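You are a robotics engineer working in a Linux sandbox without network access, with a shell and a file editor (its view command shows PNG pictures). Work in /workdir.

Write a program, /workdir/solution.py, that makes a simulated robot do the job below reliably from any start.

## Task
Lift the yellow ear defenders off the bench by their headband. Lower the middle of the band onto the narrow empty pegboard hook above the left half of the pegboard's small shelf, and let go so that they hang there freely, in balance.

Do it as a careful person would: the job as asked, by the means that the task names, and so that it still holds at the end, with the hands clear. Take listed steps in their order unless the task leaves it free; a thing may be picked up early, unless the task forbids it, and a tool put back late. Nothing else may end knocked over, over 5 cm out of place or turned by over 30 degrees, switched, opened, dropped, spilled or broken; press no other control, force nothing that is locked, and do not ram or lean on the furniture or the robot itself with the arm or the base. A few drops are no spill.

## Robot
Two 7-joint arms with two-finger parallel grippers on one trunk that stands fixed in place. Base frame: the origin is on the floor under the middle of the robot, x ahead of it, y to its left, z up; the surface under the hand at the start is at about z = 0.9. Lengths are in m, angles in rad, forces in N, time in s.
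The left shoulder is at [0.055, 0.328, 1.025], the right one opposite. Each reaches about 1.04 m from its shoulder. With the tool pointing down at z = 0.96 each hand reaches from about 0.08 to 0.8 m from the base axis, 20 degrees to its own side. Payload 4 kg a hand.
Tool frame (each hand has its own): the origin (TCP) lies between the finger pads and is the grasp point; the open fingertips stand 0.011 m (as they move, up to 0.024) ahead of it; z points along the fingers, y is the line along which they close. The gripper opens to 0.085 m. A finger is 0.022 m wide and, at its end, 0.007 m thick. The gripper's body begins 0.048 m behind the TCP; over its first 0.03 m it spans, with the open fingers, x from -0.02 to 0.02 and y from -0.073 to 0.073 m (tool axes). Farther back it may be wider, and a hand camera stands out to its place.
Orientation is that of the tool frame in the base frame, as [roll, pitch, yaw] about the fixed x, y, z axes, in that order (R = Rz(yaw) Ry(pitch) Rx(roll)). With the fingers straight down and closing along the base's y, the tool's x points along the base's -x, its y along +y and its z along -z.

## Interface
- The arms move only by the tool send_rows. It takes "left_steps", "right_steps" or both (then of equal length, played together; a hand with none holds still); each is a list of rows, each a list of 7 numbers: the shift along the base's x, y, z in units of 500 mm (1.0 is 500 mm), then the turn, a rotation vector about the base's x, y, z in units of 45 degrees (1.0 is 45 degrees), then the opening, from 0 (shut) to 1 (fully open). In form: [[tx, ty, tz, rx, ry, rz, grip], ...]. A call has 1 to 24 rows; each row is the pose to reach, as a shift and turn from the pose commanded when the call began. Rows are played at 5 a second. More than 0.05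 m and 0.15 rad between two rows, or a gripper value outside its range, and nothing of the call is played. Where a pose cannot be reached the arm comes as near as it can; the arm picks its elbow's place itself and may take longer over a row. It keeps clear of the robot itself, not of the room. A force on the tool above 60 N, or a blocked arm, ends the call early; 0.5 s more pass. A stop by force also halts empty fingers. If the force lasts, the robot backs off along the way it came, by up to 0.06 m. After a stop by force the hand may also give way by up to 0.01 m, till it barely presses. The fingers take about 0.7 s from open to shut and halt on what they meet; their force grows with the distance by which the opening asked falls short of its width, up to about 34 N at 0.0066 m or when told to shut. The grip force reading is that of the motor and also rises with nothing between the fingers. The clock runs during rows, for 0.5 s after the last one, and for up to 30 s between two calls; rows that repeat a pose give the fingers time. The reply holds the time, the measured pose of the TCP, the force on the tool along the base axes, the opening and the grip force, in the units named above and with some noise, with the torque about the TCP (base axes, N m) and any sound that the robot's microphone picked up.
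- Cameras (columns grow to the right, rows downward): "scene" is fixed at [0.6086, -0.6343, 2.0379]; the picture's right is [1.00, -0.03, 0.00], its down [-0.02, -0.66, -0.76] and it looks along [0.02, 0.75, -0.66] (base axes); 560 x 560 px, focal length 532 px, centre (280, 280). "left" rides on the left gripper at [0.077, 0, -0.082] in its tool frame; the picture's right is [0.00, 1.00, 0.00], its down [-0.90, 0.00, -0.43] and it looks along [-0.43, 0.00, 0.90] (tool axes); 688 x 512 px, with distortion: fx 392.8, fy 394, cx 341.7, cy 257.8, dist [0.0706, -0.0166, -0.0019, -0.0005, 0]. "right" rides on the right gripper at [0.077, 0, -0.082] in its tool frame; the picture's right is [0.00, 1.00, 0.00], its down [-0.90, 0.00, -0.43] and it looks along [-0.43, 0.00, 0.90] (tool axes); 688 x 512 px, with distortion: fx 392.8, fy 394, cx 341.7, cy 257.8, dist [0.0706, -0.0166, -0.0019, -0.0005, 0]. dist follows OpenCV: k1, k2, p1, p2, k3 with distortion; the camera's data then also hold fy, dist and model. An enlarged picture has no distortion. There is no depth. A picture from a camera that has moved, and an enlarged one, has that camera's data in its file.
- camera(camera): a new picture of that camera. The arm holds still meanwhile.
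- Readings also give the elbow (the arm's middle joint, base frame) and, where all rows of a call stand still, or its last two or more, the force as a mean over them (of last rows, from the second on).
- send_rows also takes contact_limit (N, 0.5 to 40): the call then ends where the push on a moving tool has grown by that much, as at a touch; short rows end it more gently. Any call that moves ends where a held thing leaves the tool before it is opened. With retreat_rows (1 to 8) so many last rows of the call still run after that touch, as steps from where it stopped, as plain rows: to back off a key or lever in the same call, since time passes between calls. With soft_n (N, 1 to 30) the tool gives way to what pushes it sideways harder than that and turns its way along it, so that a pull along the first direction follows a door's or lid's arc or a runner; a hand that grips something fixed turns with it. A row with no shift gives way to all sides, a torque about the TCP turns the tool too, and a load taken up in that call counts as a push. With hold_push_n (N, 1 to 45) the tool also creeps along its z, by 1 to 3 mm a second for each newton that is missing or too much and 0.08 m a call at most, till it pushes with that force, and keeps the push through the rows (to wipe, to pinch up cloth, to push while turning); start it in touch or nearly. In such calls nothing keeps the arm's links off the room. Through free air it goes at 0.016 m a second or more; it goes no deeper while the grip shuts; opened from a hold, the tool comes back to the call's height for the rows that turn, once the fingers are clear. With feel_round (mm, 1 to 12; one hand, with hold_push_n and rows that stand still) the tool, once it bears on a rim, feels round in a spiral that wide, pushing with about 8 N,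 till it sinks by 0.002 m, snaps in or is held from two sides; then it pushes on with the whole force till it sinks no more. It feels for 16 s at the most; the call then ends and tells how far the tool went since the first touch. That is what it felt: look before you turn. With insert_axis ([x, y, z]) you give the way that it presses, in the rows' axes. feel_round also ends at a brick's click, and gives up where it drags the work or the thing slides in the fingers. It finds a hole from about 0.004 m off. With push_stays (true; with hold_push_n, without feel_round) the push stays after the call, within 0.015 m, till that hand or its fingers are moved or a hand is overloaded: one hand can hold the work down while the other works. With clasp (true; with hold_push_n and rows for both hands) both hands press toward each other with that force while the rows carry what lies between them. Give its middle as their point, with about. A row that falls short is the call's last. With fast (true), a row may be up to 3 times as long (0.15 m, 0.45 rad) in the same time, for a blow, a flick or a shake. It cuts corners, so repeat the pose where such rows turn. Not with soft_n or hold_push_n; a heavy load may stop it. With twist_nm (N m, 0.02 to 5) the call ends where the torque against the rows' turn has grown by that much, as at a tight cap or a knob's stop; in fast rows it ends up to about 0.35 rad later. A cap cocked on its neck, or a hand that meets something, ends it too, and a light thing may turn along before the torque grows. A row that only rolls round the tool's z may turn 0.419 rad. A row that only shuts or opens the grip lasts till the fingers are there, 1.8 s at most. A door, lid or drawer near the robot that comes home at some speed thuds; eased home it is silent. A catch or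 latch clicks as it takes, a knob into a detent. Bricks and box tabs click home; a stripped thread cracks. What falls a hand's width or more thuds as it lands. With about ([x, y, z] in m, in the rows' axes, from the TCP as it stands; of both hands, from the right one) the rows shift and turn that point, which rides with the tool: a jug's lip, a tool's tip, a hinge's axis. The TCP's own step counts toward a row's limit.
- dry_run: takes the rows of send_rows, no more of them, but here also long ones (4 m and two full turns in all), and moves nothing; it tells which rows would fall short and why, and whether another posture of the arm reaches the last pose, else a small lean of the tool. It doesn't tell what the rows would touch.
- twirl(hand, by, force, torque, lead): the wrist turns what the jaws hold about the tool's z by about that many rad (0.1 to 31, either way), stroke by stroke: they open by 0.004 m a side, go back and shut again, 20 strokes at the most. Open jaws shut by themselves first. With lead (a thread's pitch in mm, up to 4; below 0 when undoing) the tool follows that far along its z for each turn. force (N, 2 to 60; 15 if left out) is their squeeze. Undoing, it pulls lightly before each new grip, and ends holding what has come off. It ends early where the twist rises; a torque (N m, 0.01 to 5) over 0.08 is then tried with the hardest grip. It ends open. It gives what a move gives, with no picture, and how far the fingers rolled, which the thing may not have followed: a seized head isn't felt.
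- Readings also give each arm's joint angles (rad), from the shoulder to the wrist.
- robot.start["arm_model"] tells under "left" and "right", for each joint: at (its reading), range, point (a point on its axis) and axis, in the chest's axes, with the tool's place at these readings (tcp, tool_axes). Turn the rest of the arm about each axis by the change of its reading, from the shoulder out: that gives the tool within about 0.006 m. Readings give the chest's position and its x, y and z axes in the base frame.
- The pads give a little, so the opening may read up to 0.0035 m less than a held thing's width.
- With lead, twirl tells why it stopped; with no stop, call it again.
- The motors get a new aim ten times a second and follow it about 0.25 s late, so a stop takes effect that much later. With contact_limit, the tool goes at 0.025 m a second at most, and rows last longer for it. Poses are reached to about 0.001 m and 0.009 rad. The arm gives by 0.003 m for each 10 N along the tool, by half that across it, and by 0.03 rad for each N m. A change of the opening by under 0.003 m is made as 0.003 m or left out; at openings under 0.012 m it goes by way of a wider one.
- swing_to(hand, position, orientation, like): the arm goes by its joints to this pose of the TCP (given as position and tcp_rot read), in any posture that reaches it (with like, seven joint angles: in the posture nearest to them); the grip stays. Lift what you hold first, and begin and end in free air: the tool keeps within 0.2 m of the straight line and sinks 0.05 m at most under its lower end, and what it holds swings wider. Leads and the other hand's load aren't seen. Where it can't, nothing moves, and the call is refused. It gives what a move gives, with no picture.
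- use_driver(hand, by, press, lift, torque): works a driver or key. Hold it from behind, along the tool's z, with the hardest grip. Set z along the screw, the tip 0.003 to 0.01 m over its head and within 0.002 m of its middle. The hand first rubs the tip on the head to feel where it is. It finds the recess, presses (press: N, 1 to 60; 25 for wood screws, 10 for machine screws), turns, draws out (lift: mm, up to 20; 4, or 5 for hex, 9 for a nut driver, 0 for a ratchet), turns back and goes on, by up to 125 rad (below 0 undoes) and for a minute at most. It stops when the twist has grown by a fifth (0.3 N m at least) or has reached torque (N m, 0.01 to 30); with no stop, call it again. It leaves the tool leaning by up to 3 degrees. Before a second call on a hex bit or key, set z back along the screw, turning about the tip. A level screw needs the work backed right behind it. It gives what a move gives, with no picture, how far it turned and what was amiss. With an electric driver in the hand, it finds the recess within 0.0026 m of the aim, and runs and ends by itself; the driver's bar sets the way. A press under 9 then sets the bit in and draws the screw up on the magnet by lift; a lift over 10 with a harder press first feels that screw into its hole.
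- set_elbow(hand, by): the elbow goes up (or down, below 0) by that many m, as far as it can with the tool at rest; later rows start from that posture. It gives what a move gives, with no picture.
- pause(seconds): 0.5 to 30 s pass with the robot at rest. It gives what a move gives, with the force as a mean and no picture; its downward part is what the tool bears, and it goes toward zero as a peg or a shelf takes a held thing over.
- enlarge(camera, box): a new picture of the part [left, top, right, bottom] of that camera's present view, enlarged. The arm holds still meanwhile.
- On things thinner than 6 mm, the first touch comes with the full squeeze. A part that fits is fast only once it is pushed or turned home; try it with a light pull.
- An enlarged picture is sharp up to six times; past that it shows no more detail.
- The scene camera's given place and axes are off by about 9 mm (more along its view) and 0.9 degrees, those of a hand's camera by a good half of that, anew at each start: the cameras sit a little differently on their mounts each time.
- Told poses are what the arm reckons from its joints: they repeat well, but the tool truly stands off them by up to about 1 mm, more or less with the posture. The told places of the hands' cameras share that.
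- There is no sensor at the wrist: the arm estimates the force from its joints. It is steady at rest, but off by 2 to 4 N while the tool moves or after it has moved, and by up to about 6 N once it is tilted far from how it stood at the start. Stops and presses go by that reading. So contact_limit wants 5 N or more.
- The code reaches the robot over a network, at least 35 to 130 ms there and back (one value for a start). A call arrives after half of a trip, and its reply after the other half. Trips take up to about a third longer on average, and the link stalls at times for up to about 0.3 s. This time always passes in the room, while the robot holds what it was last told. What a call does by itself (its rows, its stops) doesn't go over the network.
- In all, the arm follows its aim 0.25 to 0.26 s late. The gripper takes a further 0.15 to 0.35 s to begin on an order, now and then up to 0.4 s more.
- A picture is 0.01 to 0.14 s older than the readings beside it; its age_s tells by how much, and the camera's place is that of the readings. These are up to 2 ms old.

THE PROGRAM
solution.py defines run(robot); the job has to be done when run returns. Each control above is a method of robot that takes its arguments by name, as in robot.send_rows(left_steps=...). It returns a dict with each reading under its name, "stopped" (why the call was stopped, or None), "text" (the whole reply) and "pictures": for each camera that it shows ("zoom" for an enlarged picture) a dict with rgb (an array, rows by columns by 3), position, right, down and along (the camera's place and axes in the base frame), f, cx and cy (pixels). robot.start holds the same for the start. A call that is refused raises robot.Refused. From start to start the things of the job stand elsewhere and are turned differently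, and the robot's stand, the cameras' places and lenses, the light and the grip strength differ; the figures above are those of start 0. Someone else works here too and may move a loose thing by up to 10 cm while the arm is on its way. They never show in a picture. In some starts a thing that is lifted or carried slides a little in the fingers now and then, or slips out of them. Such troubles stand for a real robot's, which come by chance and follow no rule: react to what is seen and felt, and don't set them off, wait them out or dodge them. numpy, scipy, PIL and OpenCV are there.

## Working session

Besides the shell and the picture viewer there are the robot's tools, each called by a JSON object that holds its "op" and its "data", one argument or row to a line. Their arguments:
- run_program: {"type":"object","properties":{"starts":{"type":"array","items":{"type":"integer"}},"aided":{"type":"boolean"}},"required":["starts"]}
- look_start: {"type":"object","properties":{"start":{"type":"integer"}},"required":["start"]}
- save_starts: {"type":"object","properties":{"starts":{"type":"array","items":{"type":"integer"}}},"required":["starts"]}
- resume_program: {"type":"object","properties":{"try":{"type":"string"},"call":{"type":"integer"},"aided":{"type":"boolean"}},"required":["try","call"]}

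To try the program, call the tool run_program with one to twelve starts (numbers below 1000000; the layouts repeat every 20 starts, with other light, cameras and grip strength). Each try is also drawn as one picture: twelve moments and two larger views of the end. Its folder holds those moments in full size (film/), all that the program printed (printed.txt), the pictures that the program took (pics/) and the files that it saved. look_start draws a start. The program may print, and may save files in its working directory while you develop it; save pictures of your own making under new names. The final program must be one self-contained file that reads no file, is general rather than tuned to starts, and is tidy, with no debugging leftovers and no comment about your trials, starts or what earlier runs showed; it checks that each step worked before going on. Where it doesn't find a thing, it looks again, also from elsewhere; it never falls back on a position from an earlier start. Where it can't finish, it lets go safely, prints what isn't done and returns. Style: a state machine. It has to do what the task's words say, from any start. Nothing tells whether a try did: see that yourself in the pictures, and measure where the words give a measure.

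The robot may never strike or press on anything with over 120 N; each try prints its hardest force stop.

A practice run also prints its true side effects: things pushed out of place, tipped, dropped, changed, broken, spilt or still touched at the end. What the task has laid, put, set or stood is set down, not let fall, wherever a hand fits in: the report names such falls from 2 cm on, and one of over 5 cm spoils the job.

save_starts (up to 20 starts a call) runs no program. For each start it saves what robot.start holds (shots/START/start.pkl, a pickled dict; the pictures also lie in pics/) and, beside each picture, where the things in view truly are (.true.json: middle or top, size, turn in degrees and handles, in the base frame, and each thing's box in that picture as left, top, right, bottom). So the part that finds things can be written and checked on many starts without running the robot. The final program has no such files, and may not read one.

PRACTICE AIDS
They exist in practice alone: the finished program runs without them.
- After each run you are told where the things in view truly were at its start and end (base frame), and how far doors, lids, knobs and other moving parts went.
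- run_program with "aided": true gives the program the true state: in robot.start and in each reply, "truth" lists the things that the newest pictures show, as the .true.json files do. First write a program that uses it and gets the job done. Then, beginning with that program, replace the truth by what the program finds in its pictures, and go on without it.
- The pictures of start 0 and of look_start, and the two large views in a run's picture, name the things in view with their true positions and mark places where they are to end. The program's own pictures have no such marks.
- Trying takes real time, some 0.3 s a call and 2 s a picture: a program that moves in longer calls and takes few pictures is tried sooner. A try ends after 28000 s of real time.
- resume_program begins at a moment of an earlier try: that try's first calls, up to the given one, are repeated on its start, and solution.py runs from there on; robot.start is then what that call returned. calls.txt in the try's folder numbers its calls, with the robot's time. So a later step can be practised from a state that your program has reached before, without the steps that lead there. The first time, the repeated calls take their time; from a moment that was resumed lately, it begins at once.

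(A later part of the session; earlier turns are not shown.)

View /workdir/m0.png

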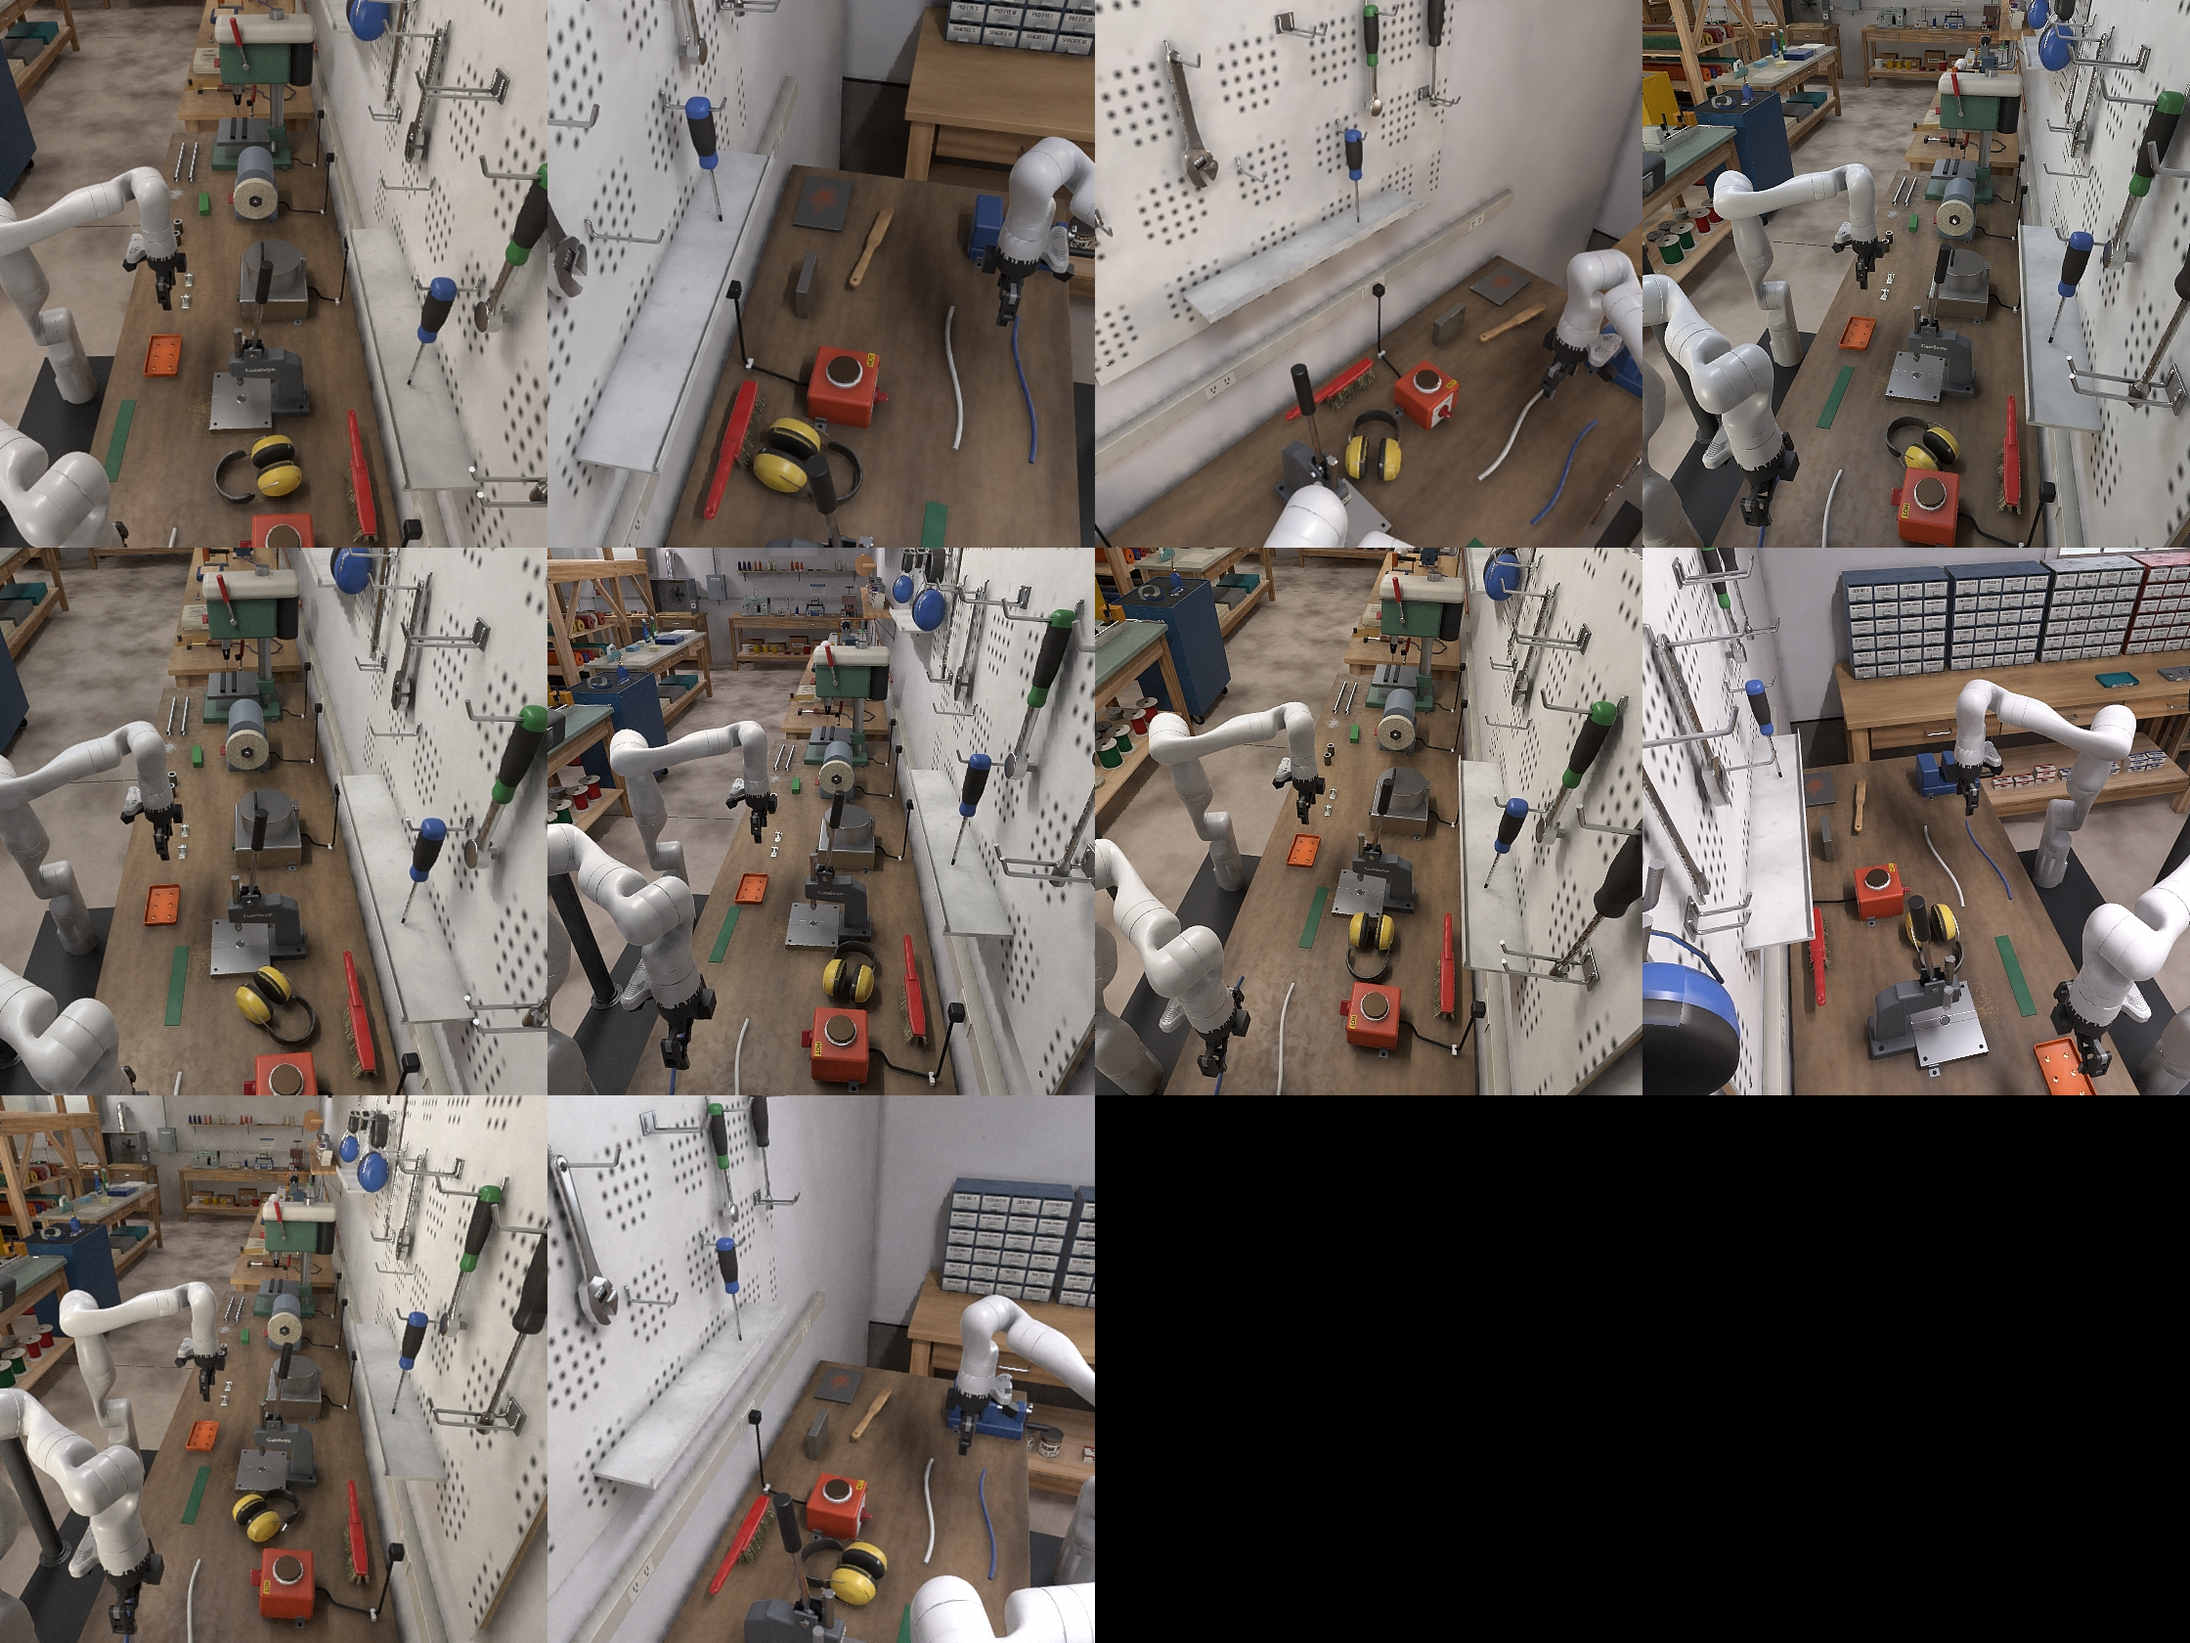

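View /workdir/m1.png

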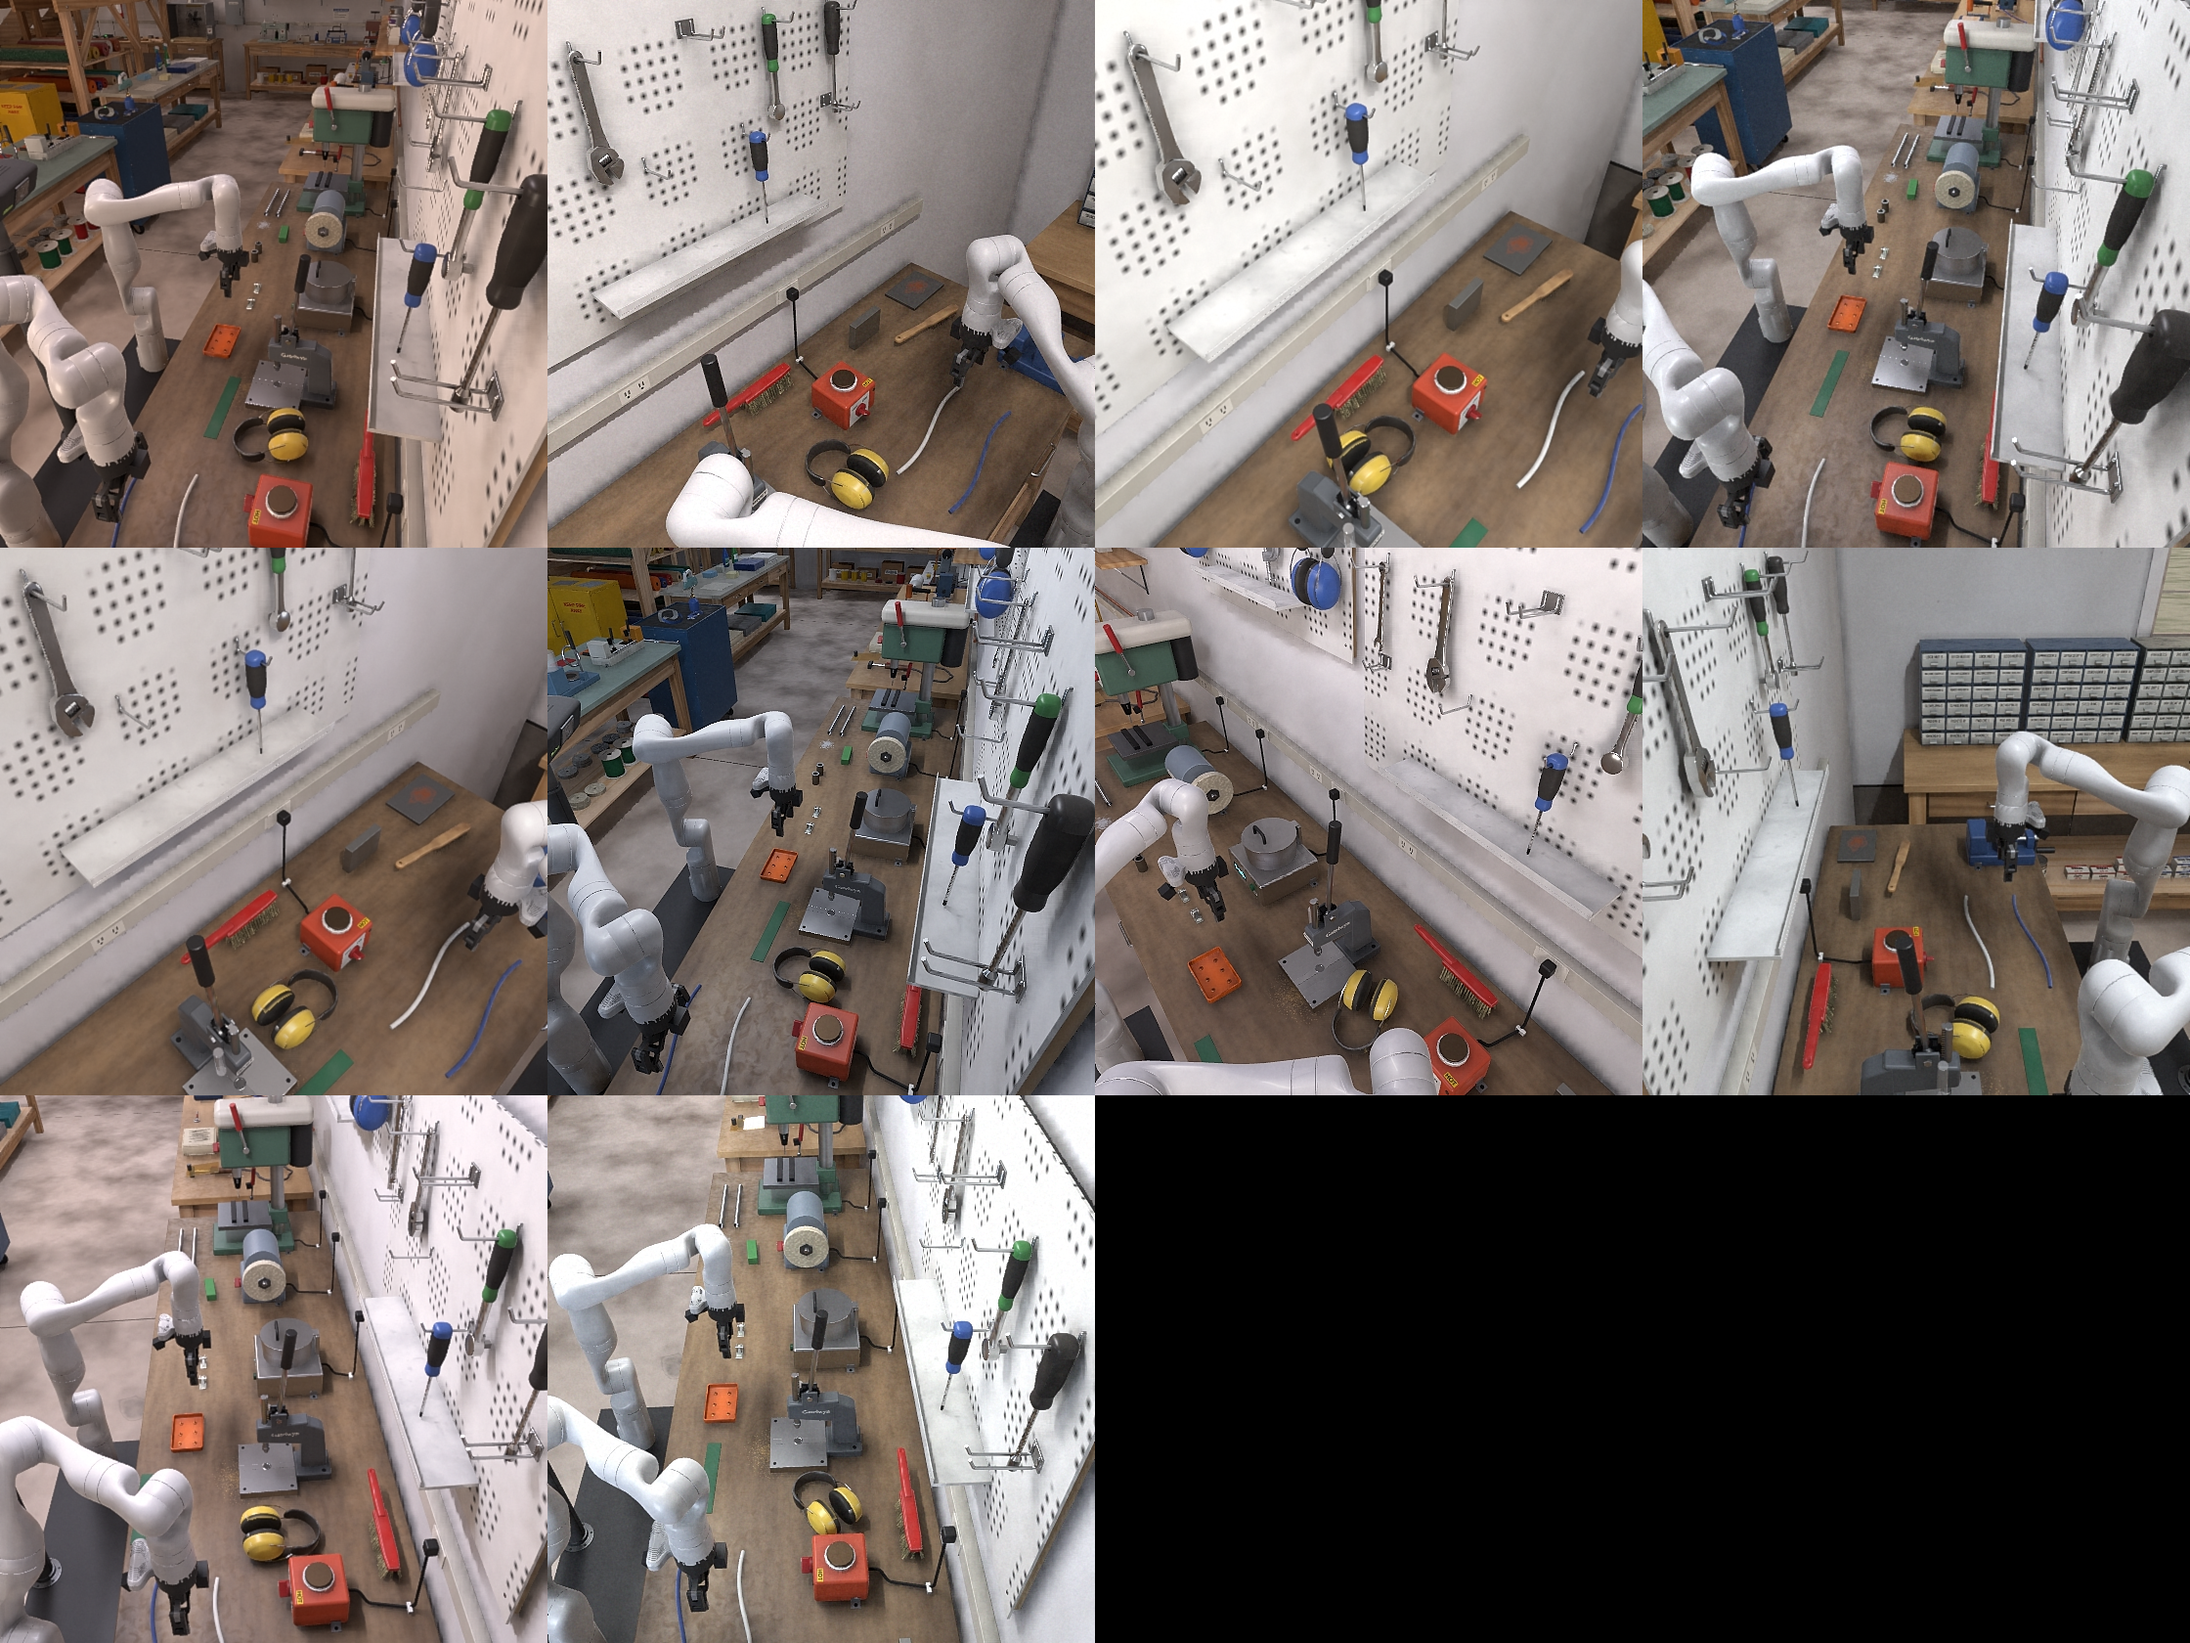

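```bash
mkdir -p /workdir/dev && cd /workdir && cat > dev/base.py <<'EOF'
import numpy as np, cv2, pickle
from scipy.spatial.transform import Rotation as Rot
np.set_printoptions(precision=4,suppress=True,linewidth=160)
def unit(v):
    v=np.asarray(v,float); return v/np.linalg.norm(v)
def pose(r,h):
    return np.array(r[h+'_position']),Rot.from_euler('xyz',r[h+'_tcp_rot']).as_matrix()
def frame(z,x):
    z=unit(z); x=np.asarray(x,float); x=unit(x-z*(x@z)); return np.c_[x,np.cross(z,x),z]
CAMP=np.array([0.077,0,-0.082]); CAMR=np.array([[0,1,0],[-0.9023,0,-0.4313],[-0.4313,0,0.9023]]).T
def look(eye,at,down):
    z=unit(np.array(at)-eye); d=np.asarray(down,float); d=unit(d-z*(d@z)); C=np.c_[np.cross(d,z),d,z]
    R=C@CAMR.T
    R=Rot.from_matrix(R).as_matrix()
    return np.array(eye)-R@CAMP,R
class Bot:
    def __init__(s,robot):
        s.robot=robot; s.r=robot.start; s.cmd={h:pose(s.r,h) for h in('left','right')}; s.g={'left':1.0,'right':1.0}; s.log=[]
    def go(s,h,p,R=None,g=None,step=0.045,ang=0.14,**kw):
        while True:
            p0,R0=s.cmd[h]
            if R is None: R=R0
            d=np.array(p)-p0; w=Rot.from_matrix(R@R0.T).as_rotvec()
            n=max(1,int(np.ceil(max(np.linalg.norm(d)/step,np.linalg.norm(w)/ang))))
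            m=min(n,24)
            if g is not None: s.g[h]=g
            rows=[[*(d*k/n/0.5),*(w*k/n/(np.pi/4)),s.g[h]] for k in range(1,m+1)]
            s.r=s.robot.send_rows(**{h+'_steps':[[float(x) for x in r] for r in rows]},**kw)
            if s.r['stopped']:
                print('STOP',s.r['stopped']); s.cmd[h]=pose(s.r,h); return False
            s.cmd[h]=(p0+d*m/n,Rot.from_rotvec(w*m/n).as_matrix()@R0)
            if m==n: break
        e=np.linalg.norm(pose(s.r,h)[0]-p)
        if e>0.003: print('short',e, s.r['text'])
        return True
    def swing(s,h,p,R,like=None):
        kw={} if like is None else {'like':[float(x) for x in like]}
        s.r=s.robot.swing_to(hand=h,position=[float(x) for x in p],orientation=[float(x) for x in Rot.from_matrix(R).as_euler('xyz')],**kw)
        s.cmd[h]=pose(s.r,h)
    def pic(s,c,tag=''):
        r=s.robot.camera(camera=c); s.log.append((tag,c,r)); return r['pictures'][c]
    def zoom(s,c,box,tag=''):
        r=s.robot.enlarge(camera=c,box=[int(b) for b in box]); s.log.append((tag,'zoom',r)); return r['pictures']['zoom']
    def save(s,name='log.pkl'):
        pickle.dump(s.log,open(name,'wb'))
def proj(pic,P):
    C=np.array([pic['right'],pic['down'],pic['along']]); q=(np.atleast_2d(P)-pic['position'])@C.T
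    x,y=q[:,0]/q[:,2],q[:,1]/q[:,2]
    if 'dist' in pic:
        k1,k2,p1,p2,k3=pic['dist']; r2=x*x+y*y; g=1+k1*r2+k2*r2**2+k3*r2**3
        x,y=x*g+2*p1*x*y+p2*(r2+2*x*x),y*g+p1*(r2+2*y*y)+2*p2*x*y
    return np.c_[pic['f']*x+pic['cx'],pic.get('fy',pic['f'])*y+pic['cy']]
EOF
cat dev/base.py > solution.py; cat >> solution.py <<'EOF'
def run(robot):
    b=Bot(robot)
    print(robot.start.keys()); print(robot.start.get('truth'))
    E=np.array([0.587,-0.041,0.93])
    for eye in ([0.45,-0.25,1.25],[0.56,-0.06,1.25],[0.40,-0.08,1.15],[0.60,-0.25,1.20]):
        p,R=look(np.array(eye),E,[1,0,0]); 
        b.go('right',p,R); print(b.r['text'])
        pic=b.pic('right','ed'); u=proj(pic,E)[0]
        b.zoom('right',[u[0]-170,u[1]-170,u[0]+170,u[1]+170],'ed')
    print(b.log[-1][2]['text'], {k:v for k,v in b.log[-1][2]['pictures']['zoom'].items() if k!='rgb'},b.log[-1][2]['pictures']['zoom']['rgb'].shape)
    b.go('right',[0.37,-0.335,1.25])
    H=np.array([0.828,0.064,1.603])
    for eye in ([0.35,0.3,1.35],[0.40,0.10,1.50],[0.6,0.3,1.55],[0.65,0.08,1.52]):
        p,R=look(np.array(eye),H,[0,0,1]); 
        b.go('left',p,R); print(b.r['text'])
        pic=b.pic('left','hook'); u=proj(pic,H)[0]
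        b.zoom('left',[u[0]-90,u[1]-90,u[0]+90,u[1]+90],'hook')
    print(b.log[-1][2].get('truth'))
    b.save()
EOF
```

```text
(no output)
```

{"op": "run_program", "data": {
  "starts": [0],
  "aided": true
}}

```text
start 0: the program ran to its end; ended at 23 s after 25 calls; force stops 0; side effects: none; picture: runs/002_start0/film.png
truly, at the start (base frame, m): ear defenders middle [0.587, -0.041, 0.941], turned 102.0 degrees; bottom second west pegboard hook top [0.828, 0.064, 1.603], turned -90.0 degrees; copper rivet middle [0.351, 0.322, 0.908], turned 90.0 degrees; copper rivet middle [0.35, 0.361, 0.908], turned 90.0 degrees; parts tray middle [0.33, 0.32, 0.909], turned -90.0 degrees; copper rivet middle [0.351, 0.28, 0.908], turned 90.0 degrees; rope length middle [0.43, -0.32, 0.905]; copper rivet middle [0.309, 0.318, 0.908], turned 90.0 degrees; copper rivet middle [0.309, 0.361, 0.908], turned 90.0 degrees; copper rivet middle [0.308, 0.281, 0.908], turned 90.0 degrees; rope length middle [0.29, -0.32, 0.905]; rivet press ram middle [0.55, 0.16, 1.079], slid to -0.0 (shut 0.0, open 0.066); rope end sealer power switch middle [0.57, -0.212, 0.945], turned to -0.0 degrees (shut 0.0, open 90.0); salt-crusted hinge middle [0.37, 0.54, 0.914], turned -90.0 degrees; rivet press lever middle [0.605, 0.16, 1.263], turned to -0.0 degrees (shut 0.0, open 76.0); ultrasonic cleaner lid middle [0.639, 0.56, 1.062], turned to -0.0 degrees (shut 0.0, open 100.0)
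truly, at the end (base frame, m): ear defenders middle [0.587, -0.041, 0.941], turned 102.0 degrees; bottom second west pegboard hook top [0.828, 0.064, 1.603], turned -90.0 degrees; adjustable spanner middle [0.864, 0.139, 1.707], turned -175.0 degrees; cross screwdriver middle [0.831, -0.165, 1.51], turned -42.0 degrees; rope length middle [0.43, -0.32, 0.905]; rope end sealer power switch middle [0.57, -0.212, 0.945], turned to -0.0 degrees (shut 0.0, open 90.0); spanner middle [0.86, 0.319, 1.722], turned 168.0 degrees; rope length middle [0.29, -0.32, 0.905]; rivet press lever middle [0.605, 0.16, 1.263], turned to -0.0 degrees (shut 0.0, open 76.0); ratchet middle [0.863, -0.241, 1.713], turned -180.0 degrees
truly, parts that move: rivet press ram slides from 0 (shut) to 66 (open) mm: -0 at the start, -0 to -0 on the way, -0 at the end; rope end sealer power switch turns from 0 (shut) to 90 (open) degrees: -0 at the start, -0 to -0 on the way, -0 at the end; rivet press lever turns from 0 (shut) to 76 (open) degrees: -0 at the start, -0 to -0 on the way, -0 at the end; ultrasonic cleaner lid turns from 0 (shut) to 100 (open) degrees: -0 at the start, -0 to -0 on the way, -0 at the end; ultrasonic cleaner start button slides from 0 (shut) to 4 (open) mm: -0 at the start, -0 to -0 on the way, -0 at the end
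4, -2.894]
left_contact_force: [0.5, 1.9, 0.5]
left_moment: [-0.17, 0.43, 0.02]
left_opening: 0.0851
left_gripper_force: 0.1
left_joint angles: [-2.129, -0.735, -0.855, 0.651, -1.548, 1.08, -3.068]
left_elbow: [0.205, 0.0841, 1.3339]
left hand out of reach, approached as far as the arm can: row 5 (row 5: joint 7 at its end (1 is at the shoulder); short by 0.006 m and 0.035 rad)
right_position: [0.4418, -0.3664, 1.1985]
right_tcp_rot: [2.064, -0.182, -2.927]
right_contact_force: [-1.9, -0.4, 0.8]
right_moment: [-0.03, -0.19, -0.01]
right_opening: 0.0851
right_gripper_force: 0.0
right_joint angles: [-0.93, 0.728, -0.827, 1.037, -0.499, 2.053, -3.056]
right_elbow: [0.2191, -0.5561, 1.3421]
left joints allow a turn about the tool's z of: [6.109, 0.0]
chest position: [-0.0, -0.0001, 1.0249]
chest axes: [[1.0, 0.0, 0.0], [0.0, 1.0, 0.0], [0.0, 0.0, 1.0]]
[{'name': 'ear defenders', 'centre': [0.587, -0.041, 0.941], 'size': [0.126, 0.191, 0.082], 'yaw': 102.0, 'tilt': 0, 'foot_top_z': [0.9, 0.982], 'handles': [[0.499, -0.06, 0.917]]}, {'name': 'bottom second west pegboard hook', 'top': [0.828, 0.064, 1.603], 'size': [0.006, 0.038], 'yaw': -90.0}, {'name': 'adjustable spanner', 'centre': [0.864, 0.139, 1.707], 'size': [0.208, 0.056, 0.015], 'yaw': -175.0, 'tilt': 93, 'foot_top_z': [1.602, 1.812], 'handles': [[0.863, 0.14, 1.744]]}, {'name': 'cross screwdriver', 'centre': [0.831, -0.165, 1.51], 'size': [0.204, 0.034, 0.031], 'yaw': -42.0, 'tilt': 90, 'foot_top_z': [1.408, 1.612], 'handles': [[0.83, -0.164, 1.567]]}, {'name': 'rope length', 'centre': [0.43, -0.32, 0.905], 'corners': [[0.416, -0.15, 0.905], [0.444, -0.49, 0.905], [0.444, -0.49, 0.905], [0.416, -0.15, 0.905]], 'top_z': 0.905}, {'name': 'rope end sealer power switch', 'centre': [0.57, -0.212, 0.945], 'handles': [[0.562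, -0.212, 0.945]], 'moves': 'turns', 'axis': [1.0, 0.0, 0.0], 'pivot': [0.58, -0.212, 0.945], 'now': -0.0, 'shut_open': [0.0, 90.0]}, {'name': 'spanner', 'centre': [0.86, 0.319, 1.722], 'size': [0.174, 0.03, 0.009], 'yaw': 168.0, 'tilt': 93, 'foot_top_z': [1.635, 1.809], 'handles': [[0.86, 0.318, 1.721]]}, {'name': 'rivet press lever', 'centre': [0.605, 0.16, 1.263], 'handles': [[0.613, 0.16, 1.32]], 'moves': 'turns', 'axis': [0.0, -1.0, 0.0], 'pivot': [0.585, 0.16, 1.115], 'now': -0.0, 'shut_open': [0.0, 76.0]}, {'name': 'ratchet', 'centre': [0.863, -0.241, 1.713], 'size': [0.199, 0.034, 0.032], 'yaw': -180.0, 'tilt': 92, 'foot_top_z': [1.613, 1.813], 'handles': [[0.86, -0.241, 1.766]]}]
```

```bash
cd /workdir && ls -R runs/002_start0; cat runs/002_start0/calls.txt | cut -c1-200; cat runs/002_start0/printed.txt | cut -c1-400 | grep -v -e moment -e gripper_force -e chest -e opening -e contact_force
```

```text
runs/002_start0:
calls.txt
film
film.png
log.pkl
pics
printed.txt
solution.py

runs/002_start0/film:
00_0s.png
01_0s.png
02_9s.png
03_9s.png
04_9s.png
05_15s.png
06_15s.png
07_20s.png
08_20s.png
09_20s.png
10_23s.png
11_23s.png

runs/002_start0/pics:
000_left.json
000_left.png
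000_right.json
000_right.png
000_scene.json
000_scene.png
002_right.json
002_right.png
003_zoom.json
003_zoom.png
005_right.json
005_right.png
006_zoom.json
006_zoom.png
008_right.json
008_right.png
009_zoom.json
009_zoom.png
012_right.json
012_right.png
013_zoom.json
013_zoom.png
017_left.json
017_left.png
018_zoom.json
018_zoom.png
020_left.json
020_left.png
021_zoom.json
021_zoom.png
024_left.json
024_left.png
025_zoom.json
025_zoom.png
027_left.json
027_left.png
028_zoom.json
028_zoom.png
1 1.7 s send_rows
2 1.7 s camera
3 1.8 s enlarge
4 2.9 s send_rows
5 3.0 s camera
6 3.0 s enlarge
7 4.8 s send_rows
8 4.9 s camera
9 4.9 s enlarge
10 9.5 s send_rows
11 9.5 s camera
12 9.6 s enlarge
13 11.7 s send_rows
14 14.8 s send_rows
15 15.1 s camera
16 15.1 s enlarge
17 17.1 s send_rows
18 17.2 s camera
19 17.2 s enlarge
20 20.3 s send_rows
21 20.3 s camera
22 20.4 s enlarge
23 22.7 s send_rows
24 22.8 s camera
25 22.8 s enlarge
[{'name': 'ear defenders', 'centre': [0.587, -0.041, 0.941], 'size': [0.126, 0.191, 0.082], 'yaw': 102.0, 'tilt': 0, 'foot_top_z': [0.9, 0.982], 'handles': [[0.499, -0.06, 0.917]]}, {'name': 'bottom second west pegboard hook', 'top': [0.828, 0.064, 1.603], 'size': [0.006, 0.038], 'yaw': -90.0}, {'name': 'copper rivet', 'centre': [0.351, 0.322, 0.908], 'size': [0.012, 0.012, 0.008], 'yaw': 90.0, 't
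t: 1.7
left_position: [0.3737, 0.3351, 1.1296]
left_tcp_rot: [-3.14, 0.001, 3.142]
left_joint angles: [-1.859, -0.255, -1.454, 1.567, -0.255, 1.602, -2.742]
left_elbow: [0.0811, 0.219, 1.43]
right_position: [0.5183, -0.2006, 1.1755]
right_tcp_rot: [2.569, -0.093, -3.082]
right_joint angles: [-2.813, -0.552, -2.22, 1.014, -0.962, 2.058, -2.855]
right_elbow: [0.268, -0.243, 1.38]
right joints allow a turn about the tool's z of: [0.175, -5.934]
short 0.1308167211232748 t: 2.9
left_position: [0.3736, 0.3353, 1.1296]
left_tcp_rot: [-3.14, -0.001, 3.142]
left_joint angles: [-1.861, -0.255, -1.456, 1.567, -0.255, 1.604, -2.742]
left_elbow: [0.0811, 0.219, 1.43]
right_position: [0.5379, -0.1654, 1.167]
right_tcp_rot: [2.684, -0.154, -3.075]
right_joint angles: [-2.834, -0.616, -2.412, 0.815, -0.86, 2.054, -3.061]
right_elbow: [0.29, -0.24, 1.366]
right hand out of reach, approached as far as the arm can: row 2 (row 2: joint 6, 7 at its end (1 is at the shoulder); short by 0.028 m and 0.087 rad)
right joints allow a turn about the tool's z of: [0.0, -6.109]
t: 2.9
left_position: [0.3736, 0.3353, 1.1296]
left_tcp_rot: [-3.14, -0.001, 3.142]
left_joint angles: [-1.861, -0.255, -1.456, 1.567, -0.255, 1.604, -2.742]
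left_elbow: [0.0811, 0.219, 1.43]
right_position: [0.5379, -0.1654, 1.167]
right_tcp_rot: [2.684, -0.154, -3.075]
right_joint angles: [-2.834, -0.616, -2.412, 0.815, -0.86, 2.054, -3.061]
right_elbow: [0.29, -0.24, 1.366]
right hand out of reach, approached as far as the arm can: row 2 (row 2: joint 6, 7 at its end (1 is at the shoulder); short by 0.028 m and 0.087 rad)
right joints allow a turn about the tool's z of: [0.0, -6.109]
short 0.13098972079367632 t: 4.8
left_position: [0.3737, 0.335, 1.1297]
left_tcp_rot: [-3.14, -0.001, 3.142]
left_joint angles: [-1.862, -0.255, -1.457, 1.567, -0.255, 1.604, -2.742]
left_elbow: [0.0821, 0.219, 1.4299]
right_position: [0.4298, -0.1811, 1.1119]
right_tcp_rot: [2.574, 0.462, 3.114]
right_joint angles: [-2.377, 0.14, -2.358, 1.988, -0.614, 0.908, -2.695]
right_elbow: [0.0101, -0.3561, 1.442]
right joints allow a turn about the tool's z of: [0.349, -6.283]
t: 4.8
left_position: [0.3737, 0.335, 1.1297]
left_tcp_rot: [-3.14, -0.001, 3.142]
left_joint angles: [-1.862, -0.255, -1.457, 1.567, -0.255, 1.604, -2.742]
left_elbow: [0.0821, 0.219, 1.4299]
right_position: [0.4298, -0.1811, 1.1119]
right_tcp_rot: [2.574, 0.462, 3.114]
right_joint angles: [-2.377, 0.14, -2.358, 1.988, -0.614, 0.908, -2.695]
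right_elbow: [0.0101, -0.3561, 1.442]
right joints allow a turn about the tool's z of: [0.349, -6.283]
short 0.13162079056042328 t: 9.5
left_position: [0.3737, 0.3349, 1.1296]
left_tcp_rot: [-3.14, -0.001, 3.142]
left_joint angles: [-1.861, -0.257, -1.456, 1.567, -0.255, 1.604, -2.742]
left_elbow: [0.0821, 0.219, 1.4299]
right_position: [0.5653, -0.2962, 1.1359]
right_tcp_rot: [2.065, -0.181, -2.927]
right_joint angles: [-0.532, 0.901, -0.492, 0.771, -0.635, 1.997, -3.06]
right_elbow: [0.339, -0.502, 1.2891]
right joints allow a turn about the tool's z of: [0.0, -6.283]
t: 9.5
left_position: [0.3737, 0.3349, 1.1296]
left_tcp_rot: [-3.14, -0.001, 3.142]
left_joint angles: [-1.861, -0.257, -1.456, 1.567, -0.255, 1.604, -2.742]
left_elbow: [0.0821, 0.219, 1.4299]
right_position: [0.5653, -0.2962, 1.1359]
right_tcp_rot: [2.065, -0.181, -2.927]
right_joint angles: [-0.532, 0.901, -0.492, 0.771, -0.635, 1.997, -3.06]
right_elbow: [0.339, -0.502, 1.2891]
right joints allow a turn about the tool's z of: [0.0, -6.283]
1.52 times; it has an f, cx and cy of its own {'position': array([ 0.5126, -0.3799,  1.1872]), 'right': array([0.0539, 0.4964, 0.8665]), 'down': array([ 0.984 , -0.1738,  0.0384]), 'along': array([ 0.1697,  0.8505, -0.4978]), 'f': 598.3, 'cx': 412.4, 'cy': 249.4, 'age_s': 0.046} (510, 688, 3)
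short 0.09389323724315832 t: 11.7
left_position: [0.3737, 0.335, 1.1296]
left_tcp_rot: [-3.14, -0.001, 3.142]
left_joint angles: [-1.861, -0.255, -1.456, 1.567, -0.255, 1.604, -2.742]
left_elbow: [0.0821, 0.219, 1.4299]
right_position: [0.4419, -0.3662, 1.1983]
right_tcp_rot: [2.065, -0.181, -2.927]
right_joint angles: [-0.93, 0.73, -0.827, 1.037, -0.499, 2.053, -3.058]
right_elbow: [0.219, -0.557, 1.3421]
right hand out of reach, approached as far as the arm can: row 4 (row 4: joint 6, 7 at its end (1 is at the shoulder); short by 0.009 m and 0.0 rad)
right joints allow a turn about the tool's z of: [0.0, -6.283]
t: 14.8
left_position: [0.4231, 0.2639, 1.4269]
left_tcp_rot: [-2.473, 1.569, -2.934]
left_joint angles: [-1.004, -0.503, -0.113, 1.96, -1.6, 1.361, -1.686]
left_elbow: [-0.0538, 0.161, 1.3927]
right_position: [0.4419, -0.3662, 1.1984]
right_tcp_rot: [2.065, -0.181, -2.927]
right_joint angles: [-0.932, 0.728, -0.827, 1.037, -0.499, 2.053, -3.058]
right_elbow: [0.2191, -0.5561, 1.3421]
left joints allow a turn about the tool's z of: [4.712, -1.222]
t: 17.1
left_position: [0.4959, 0.0925, 1.5578]
left_tcp_rot: [3.128, 1.363, 3.042]
left_joint angles: [-1.663, -0.728, -0.45, 0.986, -1.438, 1.443, -2.878]
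left_elbow: [0.08, 0.0488, 1.3369]
right_position: [0.4418, -0.3663, 1.1986]
right_tcp_rot: [2.065, -0.181, -2.929]
right_joint angles: [-0.932, 0.728, -0.827, 1.037, -0.499, 2.053, -3.056]
right_elbow: [0.2191, -0.5561, 1.3421]
left joints allow a turn about the tool's z of: [6.109, -0.175]
short 0.05118094845001672 t: 20.3
left_position: [0.6298, 0.1975, 1.5905]
left_tcp_rot: [3.12, 1.307, 2.484]
left_joint angles: [-3.047, -0.468, -1.407, 0.281, -2.274, 1.611, -2.683]
left_elbow: [0.2529, 0.3011, 1.398]
left hand out of reach, approached as far as the arm can: row 5 (row 5: joint 1 at its end (1 is at the shoulder); short by 0.013 m and 0.035 rad)
right_position: [0.4418, -0.3664, 1.1985]
right_tcp_rot: [2.064, -0.182, -2.927]
right_joint angles: [-0.932, 0.728, -0.827, 1.037, -0.499, 2.053, -3.056]
right_elbow: [0.2191, -0.5561, 1.3421]
left joints allow a turn about the tool's z of: [5.76, -0.349]
t: 20.3
left_position: [0.6298, 0.1975, 1.5905]
left_tcp_rot: [3.12, 1.307, 2.484]
left_joint angles: [-3.047, -0.468, -1.407, 0.281, -2.274, 1.611, -2.683]
left_elbow: [0.2529, 0.3011, 1.398]
left hand out of reach, approached as far as the arm can: row 5 (row 5: joint 1 at its end (1 is at the shoulder); short by 0.013 m and 0.035 rad)
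right_position: [0.4418, -0.3664, 1.1985]
right_tcp_rot: [2.064, -0.182, -2.927]
right_joint angles: [-0.932, 0.728, -0.827, 1.037, -0.499, 2.053, -3.056]
right_elbow: [0.2191, -0.5561, 1.3421]
left joints allow a turn about the tool's z of: [5.76, -0.349]
short 0.053405825290637456 t: 22.7
left_position: [0.68, 0.0731, 1.5864]
left_tcp_rot: [-2.822, 1.524, -2.894]
left_joint angles: [-2.129, -0.735, -0.855, 0.651, -1.548, 1.08, -3.068]
left_elbow: [0.205, 0.0841, 1.3339]
left hand out of reach, approached as far as the arm can: row 5 (row 5: joint 7 at its end (1 is at the shoulder); short by 0.006 m and 0.035 rad)
right_position: [0.4418, -0.3664, 1.1985]
right_tcp_rot: [2.064, -0.182, -2.927]
right_joint angles: [-0.93, 0.728, -0.827, 1.037, -0.499, 2.053, -3.056]
right_elbow: [0.2191, -0.5561, 1.3421]
left joints allow a turn about the tool's z of: [6.109, 0.0]
t: 22.7
left_position: [0.68, 0.0731, 1.5864]
left_tcp_rot: [-2.822, 1.524, -2.894]
left_joint angles: [-2.129, -0.735, -0.855, 0.651, -1.548, 1.08, -3.068]
left_elbow: [0.205, 0.0841, 1.3339]
left hand out of reach, approached as far as the arm can: row 5 (row 5: joint 7 at its end (1 is at the shoulder); short by 0.006 m and 0.035 rad)
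right_position: [0.4418, -0.3664, 1.1985]
right_tcp_rot: [2.064, -0.182, -2.927]
right_joint angles: [-0.93, 0.728, -0.827, 1.037, -0.499, 2.053, -3.056]
right_elbow: [0.2191, -0.5561, 1.3421]
left joints allow a turn about the tool's z of: [6.109, 0.0]
[{'name': 'ear defenders', 'centre': [0.587, -0.041, 0.941], 'size': [0.126, 0.191, 0.082], 'yaw': 102.0, 'tilt': 0, 'foot_top_z': [0.9, 0.982], 'handles': [[0.499, -0.06, 0.917]]}, {'name': 'bottom second west pegboard hook', 'top': [0.828, 0.064, 1.603], 'size': [0.006, 0.038], 'yaw': -90.0}, {'name': 'adjustable spanner', 'centre': [0.864, 0.139, 1.707], 'size': [0.208, 0.056, 0.015], 'yaw': -1
```

View /workdir/runs/002_start0/film.png

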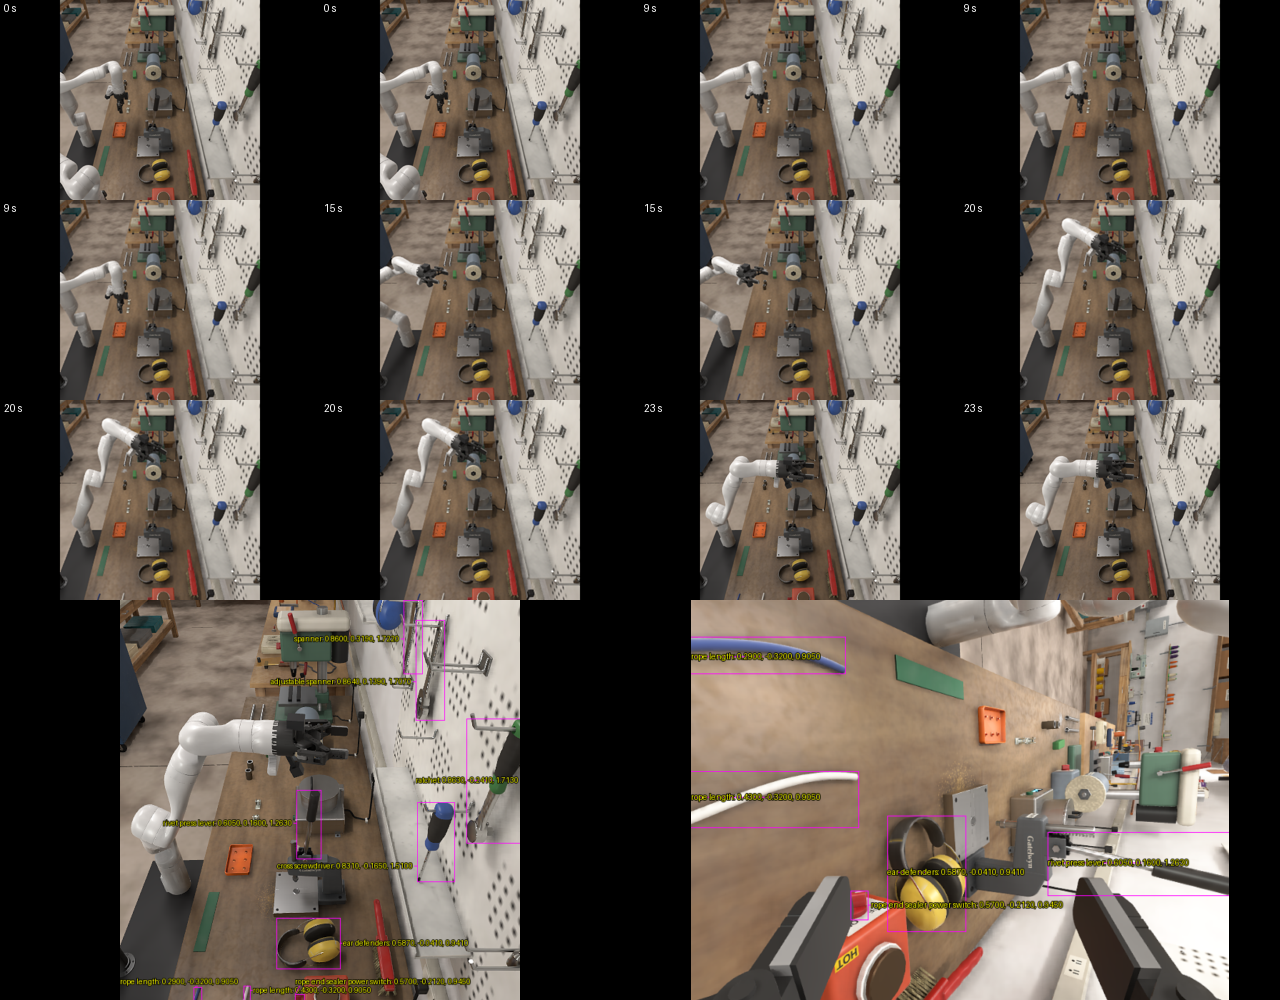

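```bash
cd /workdir && cat > dev/mont.py <<'EOF'
import sys
from PIL import Image, ImageDraw
out=sys.argv[1]; cols=int(sys.argv[2]); fs=sys.argv[3:]
ims=[Image.open(f).convert('RGB') for f in fs]
w=max(i.width for i in ims); h=max(i.height for i in ims)
W=Image.new('RGB',(w*cols,h*((len(ims)+cols-1)//cols)))
for k,i in enumerate(ims):
    ImageDraw.Draw(i).text((3,3),fs[k][-32:],fill=(255,255,0))
    W.paste(i,(w*(k%cols),h*(k//cols)))
W.save(out)
EOF
P=runs/002_start0/pics; python3 dev/mont.py m0.png 2 $P/003_zoom.png $P/006_zoom.png $P/009_zoom.png $P/013_zoom.png; python3 dev/mont.py m1.png 2 $P/017_left.png $P/020_left.png $P/024_left.png $P/025_zoom.png $P/027_left.png $P/028_zoom.png
```

```text
(no output)
```

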